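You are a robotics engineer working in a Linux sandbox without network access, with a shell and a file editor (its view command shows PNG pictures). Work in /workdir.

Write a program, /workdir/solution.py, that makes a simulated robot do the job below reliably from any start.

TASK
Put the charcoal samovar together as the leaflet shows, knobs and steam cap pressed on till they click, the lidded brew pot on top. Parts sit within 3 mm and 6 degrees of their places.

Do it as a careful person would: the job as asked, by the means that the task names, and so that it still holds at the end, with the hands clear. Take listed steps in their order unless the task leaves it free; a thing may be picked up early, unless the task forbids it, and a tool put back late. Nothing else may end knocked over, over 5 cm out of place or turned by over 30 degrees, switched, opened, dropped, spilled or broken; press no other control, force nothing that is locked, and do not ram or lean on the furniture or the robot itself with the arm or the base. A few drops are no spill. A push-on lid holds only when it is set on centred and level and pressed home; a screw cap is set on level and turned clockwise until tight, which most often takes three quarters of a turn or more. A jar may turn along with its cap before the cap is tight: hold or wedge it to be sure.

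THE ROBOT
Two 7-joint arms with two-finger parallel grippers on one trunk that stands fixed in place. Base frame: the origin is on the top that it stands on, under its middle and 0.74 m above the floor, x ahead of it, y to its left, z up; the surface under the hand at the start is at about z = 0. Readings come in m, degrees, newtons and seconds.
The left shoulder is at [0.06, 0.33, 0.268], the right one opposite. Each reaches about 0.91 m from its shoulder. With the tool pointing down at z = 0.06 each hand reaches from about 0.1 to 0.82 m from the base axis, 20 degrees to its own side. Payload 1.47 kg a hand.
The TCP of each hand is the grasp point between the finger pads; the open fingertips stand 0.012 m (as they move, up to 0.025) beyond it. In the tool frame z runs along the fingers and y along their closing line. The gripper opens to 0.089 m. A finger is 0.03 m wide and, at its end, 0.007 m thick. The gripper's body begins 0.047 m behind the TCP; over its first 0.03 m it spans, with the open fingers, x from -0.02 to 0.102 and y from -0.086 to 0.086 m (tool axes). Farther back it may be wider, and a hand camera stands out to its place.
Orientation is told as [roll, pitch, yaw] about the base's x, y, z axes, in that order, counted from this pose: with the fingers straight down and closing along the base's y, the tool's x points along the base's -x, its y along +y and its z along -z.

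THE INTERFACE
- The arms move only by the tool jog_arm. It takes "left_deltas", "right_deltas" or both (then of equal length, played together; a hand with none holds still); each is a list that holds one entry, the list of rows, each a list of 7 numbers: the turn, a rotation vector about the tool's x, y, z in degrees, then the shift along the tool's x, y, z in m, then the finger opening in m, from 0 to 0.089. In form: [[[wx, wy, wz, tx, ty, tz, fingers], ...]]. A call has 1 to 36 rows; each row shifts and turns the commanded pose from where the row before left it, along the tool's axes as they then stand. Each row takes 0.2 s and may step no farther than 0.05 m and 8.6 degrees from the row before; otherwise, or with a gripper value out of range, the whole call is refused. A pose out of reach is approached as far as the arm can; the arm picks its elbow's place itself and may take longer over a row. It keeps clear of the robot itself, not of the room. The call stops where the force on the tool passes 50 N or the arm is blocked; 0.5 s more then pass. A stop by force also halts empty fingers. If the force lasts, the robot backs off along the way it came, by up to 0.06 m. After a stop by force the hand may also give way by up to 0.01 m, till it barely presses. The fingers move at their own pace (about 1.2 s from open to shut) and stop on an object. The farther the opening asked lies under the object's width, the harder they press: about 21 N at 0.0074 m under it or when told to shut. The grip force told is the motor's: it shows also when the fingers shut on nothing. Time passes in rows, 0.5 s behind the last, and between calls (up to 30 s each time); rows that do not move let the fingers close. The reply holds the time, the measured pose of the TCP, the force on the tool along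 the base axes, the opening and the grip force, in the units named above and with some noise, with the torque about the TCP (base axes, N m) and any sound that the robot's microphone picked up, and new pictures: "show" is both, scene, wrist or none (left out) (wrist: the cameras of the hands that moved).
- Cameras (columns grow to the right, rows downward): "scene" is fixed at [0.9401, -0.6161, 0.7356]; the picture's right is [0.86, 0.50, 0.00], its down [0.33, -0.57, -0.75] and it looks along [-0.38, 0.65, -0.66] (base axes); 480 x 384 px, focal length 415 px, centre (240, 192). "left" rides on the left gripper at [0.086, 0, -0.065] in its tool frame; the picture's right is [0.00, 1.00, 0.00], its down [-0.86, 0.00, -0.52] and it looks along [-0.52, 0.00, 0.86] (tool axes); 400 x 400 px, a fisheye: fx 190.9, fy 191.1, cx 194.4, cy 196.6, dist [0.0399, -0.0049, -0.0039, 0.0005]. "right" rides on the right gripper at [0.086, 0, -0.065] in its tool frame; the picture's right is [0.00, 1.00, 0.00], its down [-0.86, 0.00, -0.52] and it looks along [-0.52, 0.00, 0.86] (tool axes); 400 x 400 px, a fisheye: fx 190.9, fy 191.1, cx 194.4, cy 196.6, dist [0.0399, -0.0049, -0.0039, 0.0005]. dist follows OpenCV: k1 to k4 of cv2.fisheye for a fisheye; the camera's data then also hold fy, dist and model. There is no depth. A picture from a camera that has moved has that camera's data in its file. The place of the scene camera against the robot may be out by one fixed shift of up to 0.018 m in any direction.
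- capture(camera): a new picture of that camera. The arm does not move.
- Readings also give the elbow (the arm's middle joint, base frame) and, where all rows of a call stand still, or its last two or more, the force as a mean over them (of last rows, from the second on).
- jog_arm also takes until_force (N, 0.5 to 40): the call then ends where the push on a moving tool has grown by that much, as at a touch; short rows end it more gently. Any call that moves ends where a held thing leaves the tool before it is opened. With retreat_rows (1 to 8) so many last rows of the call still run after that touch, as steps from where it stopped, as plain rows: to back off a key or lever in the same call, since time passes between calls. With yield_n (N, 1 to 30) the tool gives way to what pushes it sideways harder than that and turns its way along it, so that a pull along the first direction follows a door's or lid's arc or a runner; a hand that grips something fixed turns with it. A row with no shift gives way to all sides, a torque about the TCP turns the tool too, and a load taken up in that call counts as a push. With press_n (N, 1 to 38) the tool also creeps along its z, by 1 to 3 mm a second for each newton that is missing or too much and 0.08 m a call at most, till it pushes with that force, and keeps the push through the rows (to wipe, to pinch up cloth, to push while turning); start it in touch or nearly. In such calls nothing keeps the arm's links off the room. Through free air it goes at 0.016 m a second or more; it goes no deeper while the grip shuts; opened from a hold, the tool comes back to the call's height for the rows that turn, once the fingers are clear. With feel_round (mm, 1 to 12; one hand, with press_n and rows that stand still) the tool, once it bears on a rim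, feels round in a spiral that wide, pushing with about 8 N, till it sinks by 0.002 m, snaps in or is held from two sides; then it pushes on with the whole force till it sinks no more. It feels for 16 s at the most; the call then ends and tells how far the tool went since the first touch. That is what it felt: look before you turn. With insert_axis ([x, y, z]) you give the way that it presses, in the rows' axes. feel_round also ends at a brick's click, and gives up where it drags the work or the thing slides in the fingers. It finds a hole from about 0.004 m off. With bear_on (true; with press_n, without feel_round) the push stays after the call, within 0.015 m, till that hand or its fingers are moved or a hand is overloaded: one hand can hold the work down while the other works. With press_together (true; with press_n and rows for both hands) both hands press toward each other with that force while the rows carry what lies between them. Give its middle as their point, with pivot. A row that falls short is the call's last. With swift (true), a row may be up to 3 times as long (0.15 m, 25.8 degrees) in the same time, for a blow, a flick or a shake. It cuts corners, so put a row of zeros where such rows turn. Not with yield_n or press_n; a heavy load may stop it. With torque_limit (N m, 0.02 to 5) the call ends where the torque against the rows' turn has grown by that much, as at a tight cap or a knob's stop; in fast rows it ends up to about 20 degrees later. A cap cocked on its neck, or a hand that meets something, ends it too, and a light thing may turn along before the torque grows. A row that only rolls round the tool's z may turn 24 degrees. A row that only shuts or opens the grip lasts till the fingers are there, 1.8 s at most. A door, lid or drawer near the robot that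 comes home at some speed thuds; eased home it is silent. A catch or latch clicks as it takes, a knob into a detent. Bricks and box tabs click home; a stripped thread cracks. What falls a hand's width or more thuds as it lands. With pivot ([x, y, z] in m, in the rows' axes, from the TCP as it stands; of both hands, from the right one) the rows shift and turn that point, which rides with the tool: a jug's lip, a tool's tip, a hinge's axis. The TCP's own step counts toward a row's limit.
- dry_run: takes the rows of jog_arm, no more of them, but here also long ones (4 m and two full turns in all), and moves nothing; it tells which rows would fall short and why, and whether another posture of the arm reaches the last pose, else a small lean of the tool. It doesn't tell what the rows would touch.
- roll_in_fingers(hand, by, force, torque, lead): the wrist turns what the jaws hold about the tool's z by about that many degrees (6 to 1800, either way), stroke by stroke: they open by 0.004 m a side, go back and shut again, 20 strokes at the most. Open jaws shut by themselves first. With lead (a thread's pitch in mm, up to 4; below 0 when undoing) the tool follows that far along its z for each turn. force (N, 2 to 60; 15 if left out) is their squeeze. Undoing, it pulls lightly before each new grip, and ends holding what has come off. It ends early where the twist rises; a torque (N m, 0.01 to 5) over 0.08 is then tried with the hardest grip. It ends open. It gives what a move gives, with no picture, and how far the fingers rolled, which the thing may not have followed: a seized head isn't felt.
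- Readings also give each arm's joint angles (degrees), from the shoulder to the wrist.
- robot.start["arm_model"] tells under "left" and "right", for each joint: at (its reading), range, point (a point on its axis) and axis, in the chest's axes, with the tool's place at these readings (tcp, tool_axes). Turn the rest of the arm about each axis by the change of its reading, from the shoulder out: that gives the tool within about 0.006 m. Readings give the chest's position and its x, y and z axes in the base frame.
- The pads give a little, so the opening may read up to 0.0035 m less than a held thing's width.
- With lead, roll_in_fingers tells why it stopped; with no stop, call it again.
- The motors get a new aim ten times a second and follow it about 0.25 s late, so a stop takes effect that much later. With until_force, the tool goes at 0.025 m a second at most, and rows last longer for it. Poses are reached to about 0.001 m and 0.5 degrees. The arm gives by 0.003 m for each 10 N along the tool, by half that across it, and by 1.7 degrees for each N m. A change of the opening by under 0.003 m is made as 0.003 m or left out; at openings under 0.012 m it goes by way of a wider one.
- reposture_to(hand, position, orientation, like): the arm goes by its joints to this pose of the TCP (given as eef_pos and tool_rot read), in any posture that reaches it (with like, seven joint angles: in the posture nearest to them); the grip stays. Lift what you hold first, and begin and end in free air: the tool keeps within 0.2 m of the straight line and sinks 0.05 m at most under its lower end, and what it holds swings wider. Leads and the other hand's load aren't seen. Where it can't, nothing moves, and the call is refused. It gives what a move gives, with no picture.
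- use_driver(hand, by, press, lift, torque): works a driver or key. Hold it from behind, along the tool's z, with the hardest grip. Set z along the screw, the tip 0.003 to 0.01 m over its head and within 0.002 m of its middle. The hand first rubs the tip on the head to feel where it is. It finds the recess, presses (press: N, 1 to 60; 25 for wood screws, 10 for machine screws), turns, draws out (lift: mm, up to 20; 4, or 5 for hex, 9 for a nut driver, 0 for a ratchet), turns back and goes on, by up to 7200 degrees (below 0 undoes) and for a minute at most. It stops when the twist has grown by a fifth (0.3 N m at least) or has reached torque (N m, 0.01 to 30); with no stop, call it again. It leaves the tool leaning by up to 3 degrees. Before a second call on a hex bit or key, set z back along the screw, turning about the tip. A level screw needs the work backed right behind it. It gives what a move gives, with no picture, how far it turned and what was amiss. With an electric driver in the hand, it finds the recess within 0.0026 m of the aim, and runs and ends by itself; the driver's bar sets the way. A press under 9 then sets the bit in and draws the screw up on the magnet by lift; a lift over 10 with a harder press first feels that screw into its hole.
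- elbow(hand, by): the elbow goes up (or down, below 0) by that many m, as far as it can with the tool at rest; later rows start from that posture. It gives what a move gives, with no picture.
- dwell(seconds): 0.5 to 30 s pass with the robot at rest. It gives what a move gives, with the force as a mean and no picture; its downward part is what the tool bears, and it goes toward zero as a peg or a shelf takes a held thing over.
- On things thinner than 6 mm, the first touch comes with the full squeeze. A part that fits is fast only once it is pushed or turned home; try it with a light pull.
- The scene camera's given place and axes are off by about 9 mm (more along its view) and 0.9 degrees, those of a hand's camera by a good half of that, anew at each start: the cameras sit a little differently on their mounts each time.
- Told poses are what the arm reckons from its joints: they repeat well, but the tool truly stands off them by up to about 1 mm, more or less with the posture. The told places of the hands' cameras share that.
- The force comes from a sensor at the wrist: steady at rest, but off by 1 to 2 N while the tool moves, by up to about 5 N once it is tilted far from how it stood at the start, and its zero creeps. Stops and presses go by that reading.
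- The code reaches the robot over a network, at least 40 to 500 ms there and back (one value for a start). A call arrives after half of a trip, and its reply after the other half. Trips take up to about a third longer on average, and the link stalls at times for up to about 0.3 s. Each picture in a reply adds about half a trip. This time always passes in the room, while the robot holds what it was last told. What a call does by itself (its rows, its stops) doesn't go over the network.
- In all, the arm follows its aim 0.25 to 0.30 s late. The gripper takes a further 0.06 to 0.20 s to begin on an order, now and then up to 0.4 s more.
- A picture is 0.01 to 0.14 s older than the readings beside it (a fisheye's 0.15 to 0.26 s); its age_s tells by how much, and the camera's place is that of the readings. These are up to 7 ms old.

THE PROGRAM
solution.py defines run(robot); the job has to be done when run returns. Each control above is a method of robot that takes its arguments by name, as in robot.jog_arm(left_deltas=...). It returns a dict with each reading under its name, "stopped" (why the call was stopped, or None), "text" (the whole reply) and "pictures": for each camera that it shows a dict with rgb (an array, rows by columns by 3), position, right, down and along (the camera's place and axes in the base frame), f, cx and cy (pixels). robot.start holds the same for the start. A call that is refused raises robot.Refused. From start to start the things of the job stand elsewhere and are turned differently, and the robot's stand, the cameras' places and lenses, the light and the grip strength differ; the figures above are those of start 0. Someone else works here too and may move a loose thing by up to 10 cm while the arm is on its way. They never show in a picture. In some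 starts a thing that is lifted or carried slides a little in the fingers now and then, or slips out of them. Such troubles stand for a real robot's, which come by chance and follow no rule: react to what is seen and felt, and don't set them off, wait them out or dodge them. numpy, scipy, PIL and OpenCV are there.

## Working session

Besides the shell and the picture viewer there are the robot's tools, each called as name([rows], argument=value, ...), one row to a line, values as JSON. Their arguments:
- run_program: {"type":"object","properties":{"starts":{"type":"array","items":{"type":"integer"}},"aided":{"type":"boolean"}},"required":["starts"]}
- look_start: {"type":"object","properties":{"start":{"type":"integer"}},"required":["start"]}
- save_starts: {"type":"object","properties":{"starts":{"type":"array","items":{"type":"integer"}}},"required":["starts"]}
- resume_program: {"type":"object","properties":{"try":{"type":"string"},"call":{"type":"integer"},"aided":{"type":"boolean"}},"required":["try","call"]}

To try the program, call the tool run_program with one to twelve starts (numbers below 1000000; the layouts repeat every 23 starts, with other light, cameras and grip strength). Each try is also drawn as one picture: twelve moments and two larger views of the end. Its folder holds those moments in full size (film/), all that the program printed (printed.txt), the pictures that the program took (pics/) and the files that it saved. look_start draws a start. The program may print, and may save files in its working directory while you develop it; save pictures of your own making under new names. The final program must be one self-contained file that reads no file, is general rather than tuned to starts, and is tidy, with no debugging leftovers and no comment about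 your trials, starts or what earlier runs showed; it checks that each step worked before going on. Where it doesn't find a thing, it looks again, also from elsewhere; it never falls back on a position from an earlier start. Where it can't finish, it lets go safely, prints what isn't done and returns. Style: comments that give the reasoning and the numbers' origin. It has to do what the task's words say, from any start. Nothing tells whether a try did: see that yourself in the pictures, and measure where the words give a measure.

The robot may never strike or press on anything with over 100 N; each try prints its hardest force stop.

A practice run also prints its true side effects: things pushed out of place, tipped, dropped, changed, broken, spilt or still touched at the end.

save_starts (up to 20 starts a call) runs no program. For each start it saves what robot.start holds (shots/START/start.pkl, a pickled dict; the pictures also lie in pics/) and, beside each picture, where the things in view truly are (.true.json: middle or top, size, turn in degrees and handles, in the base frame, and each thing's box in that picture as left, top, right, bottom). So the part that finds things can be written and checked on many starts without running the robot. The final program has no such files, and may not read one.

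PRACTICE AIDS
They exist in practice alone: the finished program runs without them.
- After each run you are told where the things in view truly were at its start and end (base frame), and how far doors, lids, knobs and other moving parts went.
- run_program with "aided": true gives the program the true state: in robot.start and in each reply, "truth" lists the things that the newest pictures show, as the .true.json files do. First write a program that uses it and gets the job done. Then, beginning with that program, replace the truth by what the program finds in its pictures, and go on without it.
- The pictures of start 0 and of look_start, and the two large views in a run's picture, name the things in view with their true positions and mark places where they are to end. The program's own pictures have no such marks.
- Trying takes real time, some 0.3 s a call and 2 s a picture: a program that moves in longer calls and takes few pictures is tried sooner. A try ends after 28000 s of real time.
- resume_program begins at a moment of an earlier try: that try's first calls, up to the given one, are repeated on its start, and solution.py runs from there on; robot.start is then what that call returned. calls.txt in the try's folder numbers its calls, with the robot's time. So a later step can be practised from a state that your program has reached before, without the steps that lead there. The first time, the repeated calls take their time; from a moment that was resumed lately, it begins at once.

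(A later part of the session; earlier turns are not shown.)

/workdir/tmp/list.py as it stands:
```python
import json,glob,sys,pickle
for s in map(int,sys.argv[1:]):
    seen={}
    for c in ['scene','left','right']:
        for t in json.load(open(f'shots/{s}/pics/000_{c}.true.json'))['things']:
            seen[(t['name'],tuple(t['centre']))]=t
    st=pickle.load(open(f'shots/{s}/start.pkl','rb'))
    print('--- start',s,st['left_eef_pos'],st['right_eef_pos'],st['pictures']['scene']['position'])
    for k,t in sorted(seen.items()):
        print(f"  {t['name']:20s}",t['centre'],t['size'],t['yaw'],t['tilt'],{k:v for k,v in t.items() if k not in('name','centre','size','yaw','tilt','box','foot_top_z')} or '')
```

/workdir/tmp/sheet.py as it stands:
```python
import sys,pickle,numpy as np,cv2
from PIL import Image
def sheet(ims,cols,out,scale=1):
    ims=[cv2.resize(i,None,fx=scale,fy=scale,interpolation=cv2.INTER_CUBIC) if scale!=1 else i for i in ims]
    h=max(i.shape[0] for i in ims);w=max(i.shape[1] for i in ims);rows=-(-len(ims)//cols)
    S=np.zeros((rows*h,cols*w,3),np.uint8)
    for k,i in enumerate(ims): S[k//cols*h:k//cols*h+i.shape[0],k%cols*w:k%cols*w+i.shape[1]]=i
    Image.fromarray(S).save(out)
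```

```bash
cd /workdir && ls && cat src/10_geometry.py
```

```text
__pycache__
build.sh
dev.py
dv.py
ex.py
mb.py
pics
py
runs
shots
sol.py
solution.py
src
start0
tmp
vis.py
import cv2
import numpy as np
from scipy import ndimage
from scipy.spatial.transform import Rotation

MM = 0.001
X, Y, Z = np.eye(3)


# ---------------------------------------------------------------- geometry

def unit(v):
    return v / np.maximum(np.linalg.norm(v, axis=-1, keepdims=True), 1e-12)


def turn(vector):
    """Rotation matrix of a rotation vector in degrees."""
    return cv2.Rodrigues(np.radians(np.asarray(vector, float)))[0]


def turn_of(matrix):
    """Rotation vector, in degrees, of a rotation matrix."""
    return Rotation.from_matrix(matrix).as_rotvec(degrees=True)


def angle(a, b):
    return np.degrees(np.arccos(np.clip(unit(a) @ unit(b), -1, 1)))


def heading(degrees):
    return turn(Z * degrees) @ X


def bearing(v):
    return np.degrees(np.arctan2(v[1], v[0]))


def swing(a, b):
    """The shortest rotation that takes direction a to direction b."""
    axis = np.cross(a, b)
    if np.linalg.norm(axis) < 1e-9:
        axis = np.cross(a, X if abs(a[0]) < 0.9 else Y)
    return turn(unit(axis) * angle(a, b))


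class Pose:
    """A rigid placement: rotation R, then shift p."""

    def __init__(self, p=(0, 0, 0), R=np.eye(3)):
        self.p, self.R = np.array(p, float), np.array(R, float)

    def __matmul__(self, other):
        return Pose(self(other.p), self.R @ other.R)

    def __call__(self, points):
        return np.asarray(points, float) @ self.R.T + self.p

    @property
    def inv(self):
        return Pose(-self.p @ self.R, self.R.T)

    @property
    def axis(self):
        return self.R[:, 2]

    def shifted(self, by):
        return Pose(self.p + by, self.R)

    def nudged(self, step):
        """Shifted by step[:3] and turned by step[3:] about its own origin, in the outer frame's axes."""
        return Pose(self.p + step[:3], turn(step[3:]) @ self.R)


class View:
    """One picture with the place of its camera, corrected by the camera's measured mounting error."""

    def __init__(self, picture, mount=Pose()):
        u, _, vt = np.linalg.svd(np.column_stack([picture[k] for k in ('right', 'down', 'along')]))
        self.told = Pose(picture['position'], u @ vt)
        self.pose = self.told @ mount
        self.rgb = picture['rgb']
        self.image = self.rgb.astype(np.float32)
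        self.focal = np.array([picture['f'], picture.get('fy', picture['f'])])
        self.centre = np.array([picture['cx'], picture['cy']])
        self.dist = picture.get('dist')

    def stretch(self, theta):
        k, t = self.dist, theta * theta
        return 1 + t * (k[0] + t * (k[1] + t * (k[2] + t * k[3])))

    def project(self, points):
        q = (points - self.pose.p) @ self.pose.R
        r = np.maximum(np.hypot(q[..., 0], q[..., 1]), 1e-12)
        theta = np.arctan2(r, q[..., 2])
        return q[..., :2] * (theta * self.stretch(theta) / r)[..., None] * self.focal + self.centre

    def rays(self, pixels):
        m = (pixels - self.centre) / self.focal
        theta = r = np.maximum(np.linalg.norm(m, axis=-1, keepdims=True), 1e-12)
        for _ in range(4):
            theta = r / self.stretch(theta)
        return np.concatenate([m * np.sin(theta) / r, np.cos(theta)], -1) @ self.pose.R.T

    def shows(self, pixels):
        """The lens lights a circle of some 210 px; its rim is dim and smeared."""
        inside = (pixels > 3).all(-1) & (pixels < np.array(self.rgb.shape[1::-1]) - 4).all(-1)
        return inside & (np.linalg.norm(pixels - self.centre, axis=-1) < 195)


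def sample(image, pixels):
    """Bilinear values of an image at pixel positions of any array shape."""
    flat = pixels.reshape(-1, 2).astype(np.float32)
    grid = np.resize(flat, (len(flat) // 1024 + 1, 1024, 2)) if len(flat) else np.zeros((1, 1, 2), np.float32)
    values = cv2.remap(image, grid, None, cv2.INTER_LINEAR, borderMode=cv2.BORDER_REPLICATE)
    return values.reshape(-1, *image.shape[2:])[:len(flat)].reshape(pixels.shape[:-1] + image.shape[2:])


# ---------------------------------------------------------------- solid models

WOOD, BRASS, BLACK, BROWN, COPPER, WHITE, BLUE, TIN = range(8)


class Lathe:
    """A solid of revolution. The profile is (radius, height) in mm, counterclockwise round the material;
    a third entry changes the material from that corner on."""

    def __init__(self, material, profile, at=(0, 0, 0), axis=Z):
        self.frame = Pose(np.array(at) * MM, swing(Z, unit(np.array(axis, float))))
        self.corners = np.array([c[:2] for c in profile]) * MM
        self.materials = []
        for corner in profile[:-1]:
            material = corner[2] if len(corner) > 2 else material
            self.materials.append(material)


class Prism:
    """A convex polygon (x, z in mm, counterclockwise) drawn out from y0 to y1, then turned by R."""

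    def __init__(self, material, polygon, y0, y1, R=np.eye(3)):
        self.material = material
        self.ends = [np.array([(x, y, z) for x, z in polygon]) * MM @ R.T for y in (y0, y1)]
        along = unit(self.ends[1][0] - self.ends[0][0])
        sides = unit(np.cross(along, np.roll(self.ends[0], -1, 0) - self.ends[0]))
        sides *= np.sign(((self.ends[0] - self.ends[0].mean(0)) * sides).sum(1))[:, None]
        self.normals = np.vstack([sides, -along, along])
        self.offsets = (self.normals * np.vstack([self.ends[0], self.ends[0][0], self.ends[1][0]])).sum(1)


def rod(material, radius, start, end):
    axis = np.subtract(end, start)
    length = np.linalg.norm(axis)
    return Lathe(material, [(0, 0), (radius, 0), (radius, length), (0, length)], start, axis)


def block(material, low, high):
    return Prism(material, [(low[0], low[2]), (high[0], low[2]), (high[0], high[2]), (low[0], high[2])],
                 low[1], high[1])


def spread(length, spacing, least=1):
    """Evenly spaced fractions of a line, none at its ends."""
    n = max(least, int(length / spacing + 0.37))
    return (np.arange(n) + 0.5) / n


class Shape:
    """A union of lathes and prisms that can tell its edges from a viewpoint and be hit by rays."""

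    def __init__(self, pieces, spacing=1.5):
        self.pieces, self.spacing = pieces, spacing * MM
        self.prisms = [p for p in pieces if isinstance(p, Prism)]
        cones, rims = [], []
        for lathe in pieces:
            if isinstance(lathe, Lathe):
                self._add_lathe(lathe, cones, rims)
        for prism in self.prisms:
            self._add_prism(prism, rims)
        self.origins = np.array([c[0].p for c in cones]).reshape(-1, 3)
        self.frames = np.array([c[0].R for c in cones]).reshape(-1, 3, 3)
        self.starts, self.ends, self.slopes = (np.array([c[k] for c in cones]).reshape(-1, 2) for k in (1, 2, 3))
        self.materials = np.array([c[4] for c in cones] + [p.material for p in self.prisms])
        self.rims = [np.concatenate(column) for column in zip(*rims)]
        runs = [spread(np.linalg.norm(c[2] - c[1]), self.spacing) for c in cones]
        self.limb_cone = np.repeat(np.arange(len(cones)), [len(r) for r in runs]).astype(int)
        self.limb_run = np.concatenate(runs + [[]])

    def _add_lathe(self, lathe, cones, rims):
        steps = unit(np.diff(lathe.corners, axis=0))
        slopes = np.column_stack([steps[:, 1], -steps[:, 0]])
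        for k, material in enumerate(lathe.materials):
            cones.append((lathe.frame, lathe.corners[k], lathe.corners[k + 1], slopes[k], material))
            r, z = lathe.corners[k]
            if r > 0:
                phi = 2 * np.pi * spread(2 * np.pi * r, self.spacing, 12)
                out = np.column_stack([np.cos(phi), np.sin(phi), 0 * phi]) @ lathe.frame.R.T
                axis = lathe.frame.axis
                sharp = slopes[k] @ slopes[k - 1] < 0.8 or material != lathe.materials[k - 1]
                rims.append((lathe.frame.p + r * out + z * axis, np.cross(axis, out),
                             *(s[0] * out + s[1] * axis for s in (slopes[k - 1], slopes[k])),
                             np.full(len(phi), sharp)))

    def _add_prism(self, prism, rims):
        n = len(prism.ends[0])
        for k in range(n):
            lines = [(prism.ends[0][k], prism.ends[1][k], (k - 1) % n)]
            lines += [(prism.ends[e][k], prism.ends[e][(k + 1) % n], n + e) for e in (0, 1)]
            for a, b, other in lines:
                run = spread(np.linalg.norm(b - a), self.spacing)[:, None]
                ones = np.ones_like(run)
                rims.append((a + run * (b - a), ones * unit(b - a), ones * prism.normals[k],
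                             ones * prism.normals[other], np.full(len(run), True)))

    def edges(self, eye):
        """Points, tangents and validity of all creases and contours, hidden ones included."""
        points, tangents, first, second, sharp = self.rims
        front = [((eye - points) * normal).sum(1) > 0 for normal in (first, second)]
        found = [(points, tangents, (front[0] != front[1]) | (sharp & front[0]))]
        # On a cone the contour lies at the two azimuths where the normal is square to the line of sight.
        local = np.einsum('sij,si->sj', self.frames, eye - self.origins)
        cosine = (((self.slopes * self.starts).sum(1) - self.slopes[:, 1] * local[:, 2])
                  / (self.slopes[:, 0] * np.hypot(local[:, 0], local[:, 1]) + 1e-12))
        c = self.limb_cone
        step = (self.ends - self.starts)[c]
        place = self.starts[c] + self.limb_run[:, None] * step
        for side in (-1, 1):
            phi = np.arctan2(local[:, 1], local[:, 0]) + side * np.arccos(np.clip(cosine, -1, 1))
            out = (self.frames[:, :, 0] * np.cos(phi)[:, None] + self.frames[:, :, 1] * np.sin(phi)[:, None])[c]
            axis = self.frames[c, :, 2]
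            found.append((self.origins[c] + place[:, :1] * out + place[:, 1:] * axis,
                          unit(step[:, :1] * out + step[:, 1:] * axis), np.abs(cosine[c]) < 1))
        return [np.concatenate(column) for column in zip(*found)]

    def cast(self, eye, rays):
        """Distance to the first hit of each ray from the eye (inf for a miss), and the material there."""
        hits = []
        if len(self.origins):
            axes, off = self.frames[:, :, 2], eye - self.origins
            z0, dz = (off * axes).sum(1), rays @ axes.T
            a, b, c = 1 - dz * dz, rays @ off.T - z0 * dz, (off * off).sum(1) - z0 * z0
            nr, nz = self.slopes.T
            rest = (self.slopes * self.starts).sum(1) - nz * z0
            qa, qb = nr * nr * a - (nz * dz) ** 2, nr * nr * b + rest * nz * dz
            root = np.sqrt(np.maximum(qb * qb - qa * (nr * nr * c - rest * rest), 0))
            t = (-qb + np.array([-1, 1])[:, None, None] * root) / np.where(np.abs(qa) < 1e-14, 1e-14, qa)
            dr = np.sqrt(np.maximum((a * t + 2 * b) * t + c, 0)) - self.starts[:, 0]
            dh = z0 + t * dz - self.starts[:, 1]
            run = nr * dh - nz * dr
            good = (t > 0) & (np.abs(nr * dr + nz * dh) < 1e-6) & (run >= 0)
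            good &= run <= np.linalg.norm(self.ends - self.starts, axis=1)
            hits.append(np.where(good, t, np.inf).min(0))
        for prism in self.prisms:
            speed = rays @ prism.normals.T + 1e-15
            t = (prism.offsets - prism.normals @ eye) / speed
            enter, leave = np.where(speed < 0, t, 0).max(1), np.where(speed > 0, t, np.inf).min(1)
            hits.append(np.where((enter < leave) & (enter > 0), enter, np.inf)[:, None])
        hits = np.hstack(hits)
        distance = hits.min(1)
        return distance, np.where(np.isfinite(distance), self.materials[hits.argmin(1)], -1)
```

```bash
cd /workdir && cat src/50_arm.py && cat ex.py && cat solution.py
```

```text
# ---------------------------------------------------------------- arms

DOWN = np.diag([-1.0, 1.0, -1.0])  # the tool's axes at roll = pitch = yaw = 0
WIDE = 0.089


def tool_turn(yaw, lean=(0, 0, 0)):
    """Tool axes: fingers down and turned by yaw, then tipped by the level rotation vector lean."""
    return turn(lean) @ turn(Z * yaw) @ DOWN


def yaw_and_lean(R):
    tip = swing(-Z, R[:, 2])
    return bearing((tip.T @ R @ DOWN)[:, 0]), turn_of(tip)


class Chain:
    """Kinematics of one arm, from the joint axes that the robot tells."""

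    def __init__(self, model, chest):
        self.at = np.array(model['at'])
        self.points = chest(model['point'])
        self.axes = unit(np.array(model['axis'])) @ chest.R.T
        u, _, vt = np.linalg.svd(np.array(model['tool_axes']).T)
        self.tool = chest @ Pose(model['tcp'], u @ vt)
        self.shoulder = self.points[0]
        self.side = np.sign(self.shoulder[1])

    def forward(self, joints):
        """The tool's pose, and a point and the direction of each joint axis."""
        R, p, points, axes = np.eye(3), np.zeros(3), [], []
        for point, axis, change in zip(self.points, self.axes, joints - self.at):
            points.append(R @ point + p)
            axes.append(R @ axis)
            R = R @ turn(axis * change)
            p = points[-1] - R @ point
        return Pose(p, R) @ self.tool, np.array(points), np.array(axes)

    def wind(self, pose):
        """The tool's yaw against the arm's own heading: 180 in the middle of the last joint's range."""
        wrist = pose.p - 0.25 * pose.axis - self.shoulder
        return (yaw_and_lean(pose.R)[0] - bearing(wrist)) % 360

    def solve(self, pose):
        """Joint angles for the pose with the elbow straight up (third joint at 0), or None."""
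        wrist = pose.p - 0.25 * pose.axis - self.shoulder
        joints = np.array([-self.side * bearing(wrist), 20, 0, 100, 0, 60, self.side * (self.wind(pose) - 180)])
        used = [0, 1, 3, 4, 5, 6]
        for _ in range(25):
            tool, points, axes = self.forward(joints)
            error = np.concatenate([pose.p - tool.p, 0.3 * cv2.Rodrigues(pose.R @ tool.R.T)[0].ravel()])
            if np.linalg.norm(error) < 0.0005:
                return joints
            slope = np.hstack([np.cross(axes, tool.p - points), 0.3 * axes])[used]
            step = np.degrees(np.linalg.solve(slope @ slope.T + 2e-5 * np.eye(6), slope @ error))
            joints[used] += step * min(1, 25 / np.abs(step).max())
        return None

    def strain(self, pose):
        """0 for an easy posture, growing towards the limits, inf beyond them. The limits keep off the
        stretched elbow, the straight wrist (where the arm flips) and the ends of the joints' ranges."""
        joints = self.solve(pose)
        if joints is None:
            return np.inf, None
        margins = np.array([joints[3] - 32, 172 - joints[3], joints[5] - 14, 150 - joints[5],
                            110 - abs(joints[4]), 168 - abs(joints[6])])
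        if margins.min() < 0:
            return np.inf, None
        return float((np.maximum(1 - margins / 25, 0) ** 2).sum()), joints


class Arm:
    """One hand: its readings, its commanded pose and the moves that it can make."""

    def __init__(self, link, name):
        self.link, self.name = link, name
        start = link.reading
        self.chain = Chain(start['arm_model'][name], Pose(start['chest position'], np.array(start['chest axes']).T))
        self.aim = self.pose
        self.opening = WIDE
        self.mount = Pose()

    def read(self, key):
        return np.array(self.link.reading[f'{self.name}_{key}'])

    @property
    def pose(self):
        return Pose(self.read('eef_pos'), Rotation.from_euler('xyz', self.read('tool_rot'), degrees=True).as_matrix() @ DOWN)

    @property
    def width(self):
        return float(self.read('grip_width'))

    def rows(self, poses, step, turn_step):
        """Rows that lead from the commanded pose through the given ones."""
        rows, here = [], self.aim
        for goal in poses:
            twist, shift = turn_of(here.R.T @ goal.R), goal.p - here.p
            n = int(max(1, np.ceil(np.linalg.norm(shift) / step), np.ceil(np.linalg.norm(twist) / turn_step)))
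            for k in range(n):
                rows.append([*(twist / n), *(shift / n @ here.R @ turn(twist * k / n)), self.opening])
            here = goal
        return np.array(rows).tolist()

    def follow(self, poses, step=0.04, turn_step=8.0, rest=0, **options):
        """Go through the poses and rest for some rows. Tells why the arm stopped early, or None."""
        rows = self.rows(poses, step, turn_step) + [[0.0] * 6 + [self.opening]] * rest
        stopped = None
        while rows and not stopped:
            stopped = self.link.call('jog_arm', **{f'{self.name}_deltas': [rows[:36]]}, **options)['stopped']
            rows = rows[36:]
        # The robot keeps its commanded pose from call to call, unless something cut the call short or
        # moved the tool by feel.
        now = self.pose
        missed = np.linalg.norm(now.p - poses[-1].p) > 0.004 or np.linalg.norm(turn_of(now.R.T @ poses[-1].R)) > 2
        self.aim = now if stopped or missed or 'press_n' in options else poses[-1]
        return stopped

    def path(self, start, goal, height):
        """Up to the height, across and down. The yaw goes the way that keeps the last joint in range."""
        ends = []
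        for pose in (start, goal):
            yaw, lean = yaw_and_lean(pose.R)
            wrist = pose.p - 0.25 * pose.axis - self.chain.shoulder
            ends.append(np.array([*pose.p[:2], max(height, pose.p[2]), bearing(wrist) + self.chain.wind(pose), *lean]))
        change = ends[1] - ends[0]
        n = int(np.ceil(max(np.linalg.norm(change[:3]) / 0.04, (abs(change[3]) + np.linalg.norm(change[4:])) / 8, 1)))
        states = [ends[0] + change * k / n for k in range(n + 1)]
        return [Pose(s[:3], tool_turn(s[3], s[4:])) for s in states] + [goal]

    def look(self):
        view = View(self.link.robot.capture(camera=self.name)['pictures'][self.name], self.mount)
        return view


class Link:
    """The robot and its newest readings."""

    def __init__(self, robot):
        self.robot, self.reading = robot, robot.start

    def call(self, tool, **arguments):
        self.reading = getattr(self.robot, tool)(**arguments)
        return self.reading
"""dev: exploration with the sol.py arm layer"""
import sys,pickle; sys.path.insert(0,'/workdir')
from sol import *
np.set_printoptions(precision=2,suppress=True,linewidth=160)
CAM=Pose([.086,0,-.065],np.array([[0,1,0],[-.8556,0,-.5176],[-.5176,0,.8556]]).T)
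class Ex:
    def __init__(s,robot):
        s.r=robot; s.link=Link(robot); s.L=Arm(s.link,'left'); s.R=Arm(s.link,'right'); s.shots=[]
        s.truth=robot.start.get('truth',[])
    def snap(s,a,tag=''):
        r=s.r.capture(camera=a.name); s.shots.append((tag,a.name,r,dict(s.link.reading,pictures=None))); s.note(r); return r
    def note(s,r):
        new=r.get('truth',[]); cnt=lambda L,n:sum(t['name']==n for t in L)
        names={t['name'] for t in new if cnt(new,t['name'])>=cnt(s.truth,t['name'])}
        s.truth=[t for t in s.truth if t['name'] not in names]+[t for t in new if t['name'] in names]
    def get(s,name,k=0): return [t for t in s.truth if t['name']==name][k]
    def save(s): pickle.dump(s.shots,open('shots.pkl','wb'))
    def go(s,a,pose,height=0,**kw):
        st=a.follow(a.path(a.aim,pose,height),**kw)
        if st: print('STOP',st)
        return st
    def clear(s,pose):
        P=[(x,sg*y,z) for x in(-.017,.017) for sg in(-1,1) for y,z in((.045,.015),(.055,.015),(.06,-.02),(.085,-.05),(.045,-.02))]
        P+=[(x,y,z) for x in(-.025,0,.025) for y in np.linspace(-.045,.045,5) for z in(-.047,-.09,-.13,-.18)]+[(x,y,z) for x in(.05,.07,.085,.105) for y in(-.015,.015) for z in(-.055,-.085)]
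        P=pose(P); c=P[:,2].min()-.012
        for t in s.truth:
            if 'board' in t['name']: continue
            q=(P-t['centre'])@turn(Z*t['yaw']); h=np.array(t['size'])/2
            if t['tilt']>30: h=np.array([h.max(),h.max(),t['centre'][2]])
            c=min(c,np.linalg.norm(np.maximum(abs(q)-h,0),axis=1).min())
        return c
    def view(s,a,target,dist,yaw,elev,tag,off=(0,0),height=.24):
        R=tool_turn(yaw)@turn(Y*(elev-58.8)); al=R@CAM.R[:,2]
        eye=np.array(target)-dist*al
        R=R@CAM.R@turn([off[0],off[1],0])@CAM.R.T
        p=Pose(eye-R@CAM.p,R)
        if s.clear(p)<.008: return False
        if any(not np.isfinite(a.chain.strain(q)[0]) for q in (p,Pose([*p.p[:2],max(height,p.p[2])],R))): return False
        s.go(a,p,height,rest=1); s.snap(a,tag); return True
import sys; sys.path.insert(0,'/workdir')
from ex import *
def run(robot):
    e=Ex(robot); t=e.get('charcoal samovar'); B=Pose(t['centre'],turn(Z*t['yaw']))((0,.0265,-.075))
    rng=np.random.default_rng(int(t['yaw'])+500)
    park={'left':Pose([.3,.45,.35],tool_turn(180)),'right':Pose([.3,-.45,.35],tool_turn(180))}
    for a in (e.L,e.R): e.snap(a,'start'); e.go(a,park[a.name],.38)
    for a in (e.L,e.R):
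        n=0
        for yaw in np.linspace(10,350,16):
            for k in range(20):
                if e.view(a,B+[0,0,.12],rng.uniform(.13,.26),yaw,rng.uniform(35,88),'cal',(rng.uniform(-12,35),rng.uniform(-30,30)),.25): n+=1; break
        print(a.name,n,a.read('joint angles'),a.chain.solve(a.pose))
        e.go(a,park[a.name],.3)
    a=e.R
    # small corrections
    for goal in (Pose([.42,-.33,.22],tool_turn(150)),Pose([.55,-.2,.25],tool_turn(100))):
        e.go(a,goal); print('err',(a.pose.p-goal.p)*1e3,turn_of(a.pose.R@goal.R.T))
        a.follow([a.aim],rest=3); print('rest',(a.pose.p-goal.p)*1e3,turn_of(a.pose.R@goal.R.T))
        for k in range(3):
            a.follow([Pose(a.aim.p+goal.p-a.pose.p,goal.R@a.pose.R.T@a.aim.R)]); print('corr',(a.pose.p-goal.p)*1e3,turn_of(a.pose.R@goal.R.T))
    for a,y in ((e.R,-.55),):
        for op in (.089,.07,.05,.03,.02,.0):
            a.opening=op; e.go(a,Pose([.33,y,.04],tool_turn(150)),rest=4); e.snap(a,'open')
            st=a.follow([a.aim.shifted([0,0,-.04])],step=.002,until_force=2)
            print(op,a.width,a.pose.p*1e3,a.read('ft_force'),st)
        a.follow([a.aim.shifted([0,0,.1])])
    print(e.link.reading['text'])
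    e.save()
```

```bash
cd /workdir && cat dv.py && cat mb.py && cat tmp/m_sam.py && cat py build.sh
```

```text
"""dev helpers on top of sol.py"""
import os; os.environ['OPENBLAS_NUM_THREADS']='1'; os.environ['OMP_NUM_THREADS']='1'
import sys,pickle,json; sys.path.insert(0,'/workdir'); sys.path.insert(0,'/workdir/tmp')
from sol import *
from sheet import sheet
np.set_printoptions(precision=2,suppress=True,linewidth=160)
def shots(run,name='shots.pkl'):
    import glob
    run=glob.glob(f'/workdir/runs/{run}*')[0]
    return pickle.load(open(f'{run}/{name}','rb'))
def crop(v,P,half,n=400,gamma=.75,up=Z):
    z=np.asarray(P)-v.pose.p; D=np.linalg.norm(z); z=z/D
    x=unit(np.cross(z,up)); y=np.cross(z,x)
    g=(np.arange(n)-(n-1)/2)*2*half/n
    Q=np.asarray(P)+g[None,:,None]*x+g[:,None,None]*y
    uv=v.project(Q).astype(np.float32)
    im=cv2.remap(v.rgb,uv,None,cv2.INTER_CUBIC); im=(255*(im/255.)**gamma).astype(np.uint8)
    def to(Xp):
        q=np.asarray(Xp)-v.pose.p; return np.stack([q@x,q@y],-1)/(q@z)[...,None]*D*n/(2*half)+(n-1)/2
    return im,to
def vis_edges(shape,pose,v):
    eye=pose.inv(v.pose.p); P,T,ok=shape.edges(eye); idx=np.nonzero(ok)[0]
    d=np.linalg.norm(P[idx]-eye,axis=1); t,_=shape.cast(eye,(P[idx]-eye)/d[:,None])
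    return pose(P[idx[t>d-3e-4]])
def dots(im,uv,col=(0,255,255),r=0):
    for u,w in uv:
        if abs(u)<1e4 and abs(w)<1e4: cv2.circle(im,(int(round(u)),int(round(w))),r,col,-1)
def overlay(v,shape,pose,half,n=400,centre=None,r=0,up=Z):
    im,to=crop(v,pose.p if centre is None else pose(centre),half,n,up=up); dots(im,to(vis_edges(shape,pose,v)),r=r); return im
def mount6(m): return Pose(m[:3],turn(m[3:]))
def gn(fun,x,steps,prior,scales,x0=None):
    x=np.array(x,float); x0=np.zeros_like(x) if x0 is None else x0; prior=np.asarray(prior,float)
    for sc in scales:
        r=fun(x); Jm=np.stack([(fun(x+e)-r)/h for e,h in zip(np.diag(steps),steps)],1)
        dx=np.zeros_like(x)
        for _ in range(5):
            w=1/(1+((r+Jm@dx)/sc)**2)**2/sc**2
            H=Jm.T@(Jm*w[:,None])+np.diag(1/prior**2)
            dx=-np.linalg.solve(H,Jm.T@(w*r)+(x-x0)/prior**2)
        x=x+dx
    return x,np.sqrt(np.diag(np.linalg.inv(H)))
"""dev: model building by edge fits with free shape parameters"""
from dv import *
def find_edges(shape,pose,v,reach,hiders=(),inner=True,minc=10):
    eye=pose.inv(v.pose.p); P,T,ok=shape.edges(eye); idx=np.nonzero(ok)[0]
    d=np.linalg.norm(P[idx]-eye,axis=1); t,_=shape.cast(eye,(P[idx]-eye)/d[:,None]); idx=idx[t>d-3e-4]
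    W=pose(P[idx]); uv=v.project(W); al=v.project(pose(P[idx]+1e-4*T[idx]))-uv
    L=np.linalg.norm(al,axis=1)/1e-4*shape.spacing; al=unit(al); n=al[:,::-1]*[1,-1]
    keep=v.shows(uv)&(L>0.25)
    rays=[v.rays(uv+s*1.5*n) for s in(-1,1)]; d=np.linalg.norm(W-v.pose.p,axis=1)
    for sh,po in hiders:
        for r in rays: keep&=sh.cast(po.inv(v.pose.p),r@po.R)[0]>d
    (ta,ma),(tb,mb_)=[shape.cast(eye,r@pose.R) for r in rays]
    if not inner: keep&=ma!=mb_
    idx,uv,al,n,L,ma,mb_=idx[keep],uv[keep],al[keep],n[keep],L[keep],ma[keep],mb_[keep]
    s=np.arange(-reach-1.5,reach+1.51,0.5)
    prof=sum(sample(v.image,uv[:,None]+s[None,:,None]*n[:,None]+k*al[:,None]) for k in(-1,0,1))/3
    g=np.linalg.norm(prof[:,3:]-prof[:,:-3],axis=2); sc=(s[3:]+s[:-3])/2
    peak=(g[:,1:-1]>=g[:,:-2])&(g[:,1:-1]>g[:,2:])
    k=(g[:,1:-1]*peak*np.exp(-.5*(sc[1:-1]/reach*1.3)**2)).argmax(1); i=np.arange(len(k))
    a,b,c=g[i,k],g[i,k+1],g[i,k+2]
    off=sc[k+1]+.25*(a-c)/np.minimum(a-2*b+c,-1e-6)
    good=peak[i,k]&(b>minc)
    w=np.sqrt(np.minimum(L,1.5)/1.5)*np.minimum(b/35,1)*np.where(ma!=mb_,1,.5)
    return idx[good],(uv+off[:,None]*n)[good],n[good],w[good]
def tool_of(l,h):
    return Pose(l[h+'_eef_pos'],Rotation.from_euler('xyz',l[h+'_tool_rot'],degrees=True).as_matrix()@np.diag([-1.,1,-1]))
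def rough_hand(op=89):
    o=op/2
    return Shape([block(BLACK,(-17,o-2,-50),(17,o+13,15 if op>80 else 27)),block(BLACK,(-17,-o-13,-50),(17,-o+2,15 if op>80 else 27)),block(WHITE,(-22,-90,-120),(23,90,-44))],50)
def solve(make,par,free,groups,reaches,inner=True,verbose=True,viewsd=(.0003,.06)):
    """groups: list of dict(pose,posesd(6),views=[(View,hiders,mountkey)]); mounts in MOUNTS[key]=[m6,sd6]"""
    for reach in reaches:
        shape=make(par); names=list(free); data=[]
        keys=sorted({k for g in groups for v,h,k in g['views']})
        nv=sum(len(g['views']) for g in groups)
        N=len(names)+6*len(groups)+6*len(keys)+6*nv; o1=len(names); o2=o1+6*len(groups); o3=o2+6*len(keys)
        alt=[make({**par,nm:par[nm]+1e-3}) for nm in names]
        Js=[];rs=[];ws=[];iv=0;x0=np.zeros(N);sd=np.ones(N);sd[:o1]=[free[nm] for nm in names]
        for gi,g in enumerate(groups):
            sd[o1+6*gi:o1+6*gi+6]=g['sd']
            for v,hid,key in g['views']:
                if not hasattr(v,'own'): v.own=np.zeros(6)
                m=MOUNTS[key][0]; v.pose=v.told@mount6(m+v.own); pose=g['pose']
                idx,uv,n,w=find_edges(shape,pose,v,reach,hid,inner)
                eye=pose.inv(v.pose.p); P=shape.edges(eye)[0][idx]
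                f=lambda W:((v.project(W)-uv)*n).sum(1)
                r=f(pose(P)); J=np.zeros((len(r),N))
                for k,a in enumerate(alt):
                    Q=a.edges(eye)[0]
                    J[:,k]=(f(pose(Q[idx]))-r)/1e-3
                for k in range(6):
                    e=np.zeros(6); e[k]=1e-6 if k<3 else 1e-4
                    J[:,o1+6*gi+k]=(f(pose.nudged(e)(P))-r)/e[k]
                    v.pose=v.told@mount6(m+v.own+e); J[:,o2+6*keys.index(key)+k]=J[:,o3+6*iv+k]=(f(pose(P))-r)/e[k]; v.pose=v.told@mount6(m+v.own)
                sd[o2+6*keys.index(key):][:6]=MOUNTS[key][1]; sd[o3+6*iv:][:6]=np.repeat(viewsd,3); x0[o3+6*iv:][:6]=-v.own
                Js.append(J);rs.append(r);ws.append(w);iv+=1
        J=np.vstack(Js);r=np.concatenate(rs);w0=np.concatenate(ws)**2;sc=max(.5,reach/3);dx=np.zeros(N)
        for _ in range(6):
            w=w0/(1+((r+J@dx)/sc)**2)**2/sc**2/4
            H=J.T@(J*w[:,None])+np.diag(1/sd**2); dx=-np.linalg.solve(H,J.T@(w*r)-x0/sd**2)
        err=np.sqrt(np.diag(np.linalg.inv(H)))
        for k,nm in enumerate(names): par[nm]+=dx[k]
        iv=0
        for gi,g in enumerate(groups):
            g['pose']=g['pose'].nudged(dx[o1+6*gi:o1+6*gi+6])
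            for v,h,k in g['views']: v.own+=dx[o3+6*iv:][:6]; iv+=1
        for k,key in enumerate(keys): MOUNTS[key][0]=MOUNTS[key][0]+dx[o2+6*k:][:6]
        for g in groups:
            for v,h,k in g['views']: v.pose=v.told@mount6(MOUNTS[k][0]+v.own)
    if verbose:
        print('med',np.median(abs(r+J@dx)).round(3),len(r),' '.join(f'{nm}={par[nm]:.2f}({err[k]:.2f})' for k,nm in enumerate(names)))
        for k,key in enumerate(keys):
            if max(MOUNTS[key][1])>1e-5: print(key,MOUNTS[key][0]*[1e3,1e3,1e3,1,1,1],err[o2+6*k:][:6]*[1e3,1e3,1e3,1,1,1])
        for g in groups: print('pose',g['pose'].p*1e3,turn_of(g['pose'].R),'tilt',angle(g['pose'].axis,Z).round(1))
    return make(par)
MOUNTS={}
class D(dict):
    __getattr__=dict.__getitem__
from mb import *
def make(p):
    p=D(p)
    pcs=[Lathe(BRASS,[(0,52),(24,52),(p.r1,p.z1),(p.r2,p.z2),(p.r3,p.z3),(p.r4,p.z4),(p.r5,143),(p.ro,p.zo),(p.ro2,p.zt),(p.ri,p.zi,TIN),(52,120),(49,90),(p.rf,p.zf),(p.rs,p.zf),(p.rs,p.zs),(p.rs2,p.zs),(p.rb,p.zb),(p.rb,p.zf),(0,p.zf)]),
      Lathe(BRASS,[(0,p.tz0),(p.tr,p.tz0),(p.tr,p.tz),(p.tc,p.tz),(p.th,p.tz-2.5,BLACK),(p.th,70),(0,70)],(0,-p.ty,0)),
      rod(BRASS,p.pr,(0,-40,p.pz),(0,-p.ty+7,p.pz)),rod(BRASS,p.sr,(0,-p.ty-7,p.sz0),(0,-p.sy1,p.sz1)),rod(BRASS,p.sr,(0,-p.sy1,p.sz1),(0,-p.sy2,p.sz2)),
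      block(BRASS,(-p.b,-p.b,p.bz0),(p.b,p.b,p.bz)),Lathe(BRASS,[(0,p.bz),(p.nr,p.bz),(22,32),(22,52),(0,52)])]
    for R in(np.eye(3),turn(Z*180)):
        for y in(-p.fy,p.fy):
            pcs.append(rod(BRASS,p.fr,R@[50,y,p.fz],R@[p.fe,y,p.fz]))
            for s in(-1,1):
                poly=[(p.fx+s*p.g0,p.fz),(p.fx+s*p.g1,p.fz),(p.fx+s*p.g1,p.ft),(p.fx+s*(p.g1-1),p.ft),(p.fx+s*p.g0,p.fc)]
                pcs.append(Prism(BRASS,poly,y-p.fw,y+p.fw,R))
    return Shape(pcs,2)
par=dict(r1=40,z1=62,r2=54,z2=85,r3=59.5,z3=110,r4=58,z4=128,r5=52.5,ro=52.5,zo=147,ro2=51,zt=150,ri=46.5,zi=149,rf=36,zf=66,rs=20,zs=76,rs2=19,rb=16.7,zb=73,
 tz0=63,tr=9,tz=89,tc=7,th=4.7,ty=87,pr=6,pz=76,sr=3.2,sz0=76,sy1=108,sz1=73,sy2=110,sz2=54,b=48,bz0=11,bz=17,nr=33,fy=24,fr=3,fz=118,fe=96,fx=88,g0=4,g1=8,ft=134,fc=126,fw=2)
par={k:v+.0123 for k,v in par.items()}
if __name__=='__main__':
  S=shots('006'); MOUNTS['r']=[np.array([-.00035,-.001,.0119,.75,.81,-.07]),np.r_[[.002]*3,[.3]*3]]
  hand=rough_hand()
  g=dict(pose=Pose([.521,-.04,0],turn(Z*-54))@Pose([0,.0265,0]),sd=[.003,.003,1e-9,1e-9,1e-9,2],views=[(View(r['pictures'][h]),[(hand,tool_of(l,h))],'r') for t,h,r,l in S])
  free={k:1.0 for k in par if k!='zt'}
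  sh=solve(make,par,free,[g],[4,4,3,3,2,2,1.5,1.5,1.5,1.5])
  pickle.dump((par,MOUNTS,g['pose']),open('tmp/sam.pkl','wb'))
  sheet([overlay(g['views'][k][0],sh,g['pose'],.11,600,(0,0,.085)) for k in(11,12,18,19,20,9)],3,'tmp/a.png')
  print(np.array([v.own for v,h,k in g['views']]).std(0)*[1e3,1e3,1e3,1,1,1])
#!/bin/bash
cd /workdir; OMP_NUM_THREADS=1 OPENBLAS_NUM_THREADS=1 PYTHONPATH=/workdir:/workdir/tmp:$PYTHONPATH exec python3 "$@"
#!/bin/bash
cd /workdir; python3 - <<'P'
import glob
open('sol.py','w').write('\n\n'.join(open(f).read().rstrip('\n')+'\n' for f in sorted(glob.glob('src/*.py'))))
P
```

View /workdir/start0/pics/000_scene.png

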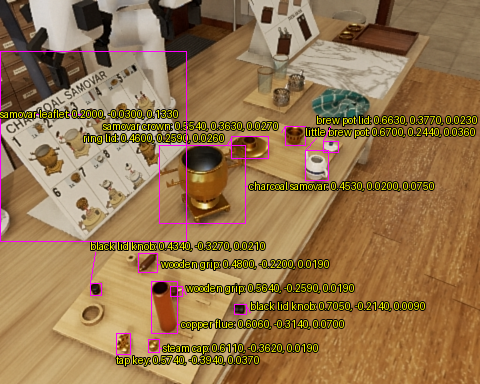

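```bash
cd /workdir && ls tmp runs runs/005_start13 | head -100; cat tmp/sheet.py; ./py tmp/list.py 0
```

```text
runs:
002_start1
004_start0
005_start13
006_start14
007_start14
008_start22
008_start5
008_start6

runs/005_start13:
calls.txt
film
film.png
pics
printed.txt
shots.pkl
solution.py

tmp:
M.pkl
a.png
b.png
c1.py
c2.py
c3.py
c4.py
list.py
m_sam.py
ortho.py
p1.py
p2.py
sam.pkl
sheet.py
import sys,pickle,numpy as np,cv2
from PIL import Image
def sheet(ims,cols,out,scale=1):
    ims=[cv2.resize(i,None,fx=scale,fy=scale,interpolation=cv2.INTER_CUBIC) if scale!=1 else i for i in ims]
    h=max(i.shape[0] for i in ims);w=max(i.shape[1] for i in ims);rows=-(-len(ims)//cols)
    S=np.zeros((rows*h,cols*w,3),np.uint8)
    for k,i in enumerate(ims): S[k//cols*h:k//cols*h+i.shape[0],k%cols*w:k%cols*w+i.shape[1]]=i
    Image.fromarray(S).save(out)
--- start 0 [0.3784, 0.1007, 0.4007] [0.358, -0.1575, 0.4008] [ 0.9401 -0.6161  0.7356]
  black lid knob       [0.434, -0.327, 0.021] [0.02, 0.02, 0.021] 120.0 0 
  black lid knob       [0.705, -0.214, 0.009] [0.02, 0.02, 0.021] -91.0 81 
  brew pot lid         [0.663, 0.377, 0.023] [0.04, 0.04, 0.026] 161.0 0 
  charcoal samovar     [0.453, 0.02, 0.075] [0.192, 0.173, 0.15] -123.0 0 
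  copper flue          [0.606, -0.314, 0.07] [0.032, 0.032, 0.12] 4.0 0 
  little brew pot      [0.67, 0.244, 0.036] [0.102, 0.058, 0.052] -33.0 0 
  ring lid             [0.46, 0.259, 0.026] [0.108, 0.108, 0.032] 89.0 0 
  samovar crown        [0.554, 0.363, 0.027] [0.058, 0.058, 0.034] 83.0 0 
  samovar leaflet      [0.2, -0.03, 0.133] [0.42, 0.193, 0.265] 92.0 0 
  steam cap            [0.611, -0.362, 0.019] [0.017, 0.017, 0.018] 179.0 0 
  tap key              [0.574, -0.394, 0.037] [0.032, 0.018, 0.053] 97.0 0 
  wooden grip          [0.48, -0.22, 0.019] [0.018, 0.055, 0.018] -1.0 0 
  wooden grip          [0.564, -0.259, 0.019] [0.018, 0.055, 0.018] -47.0 0 
```

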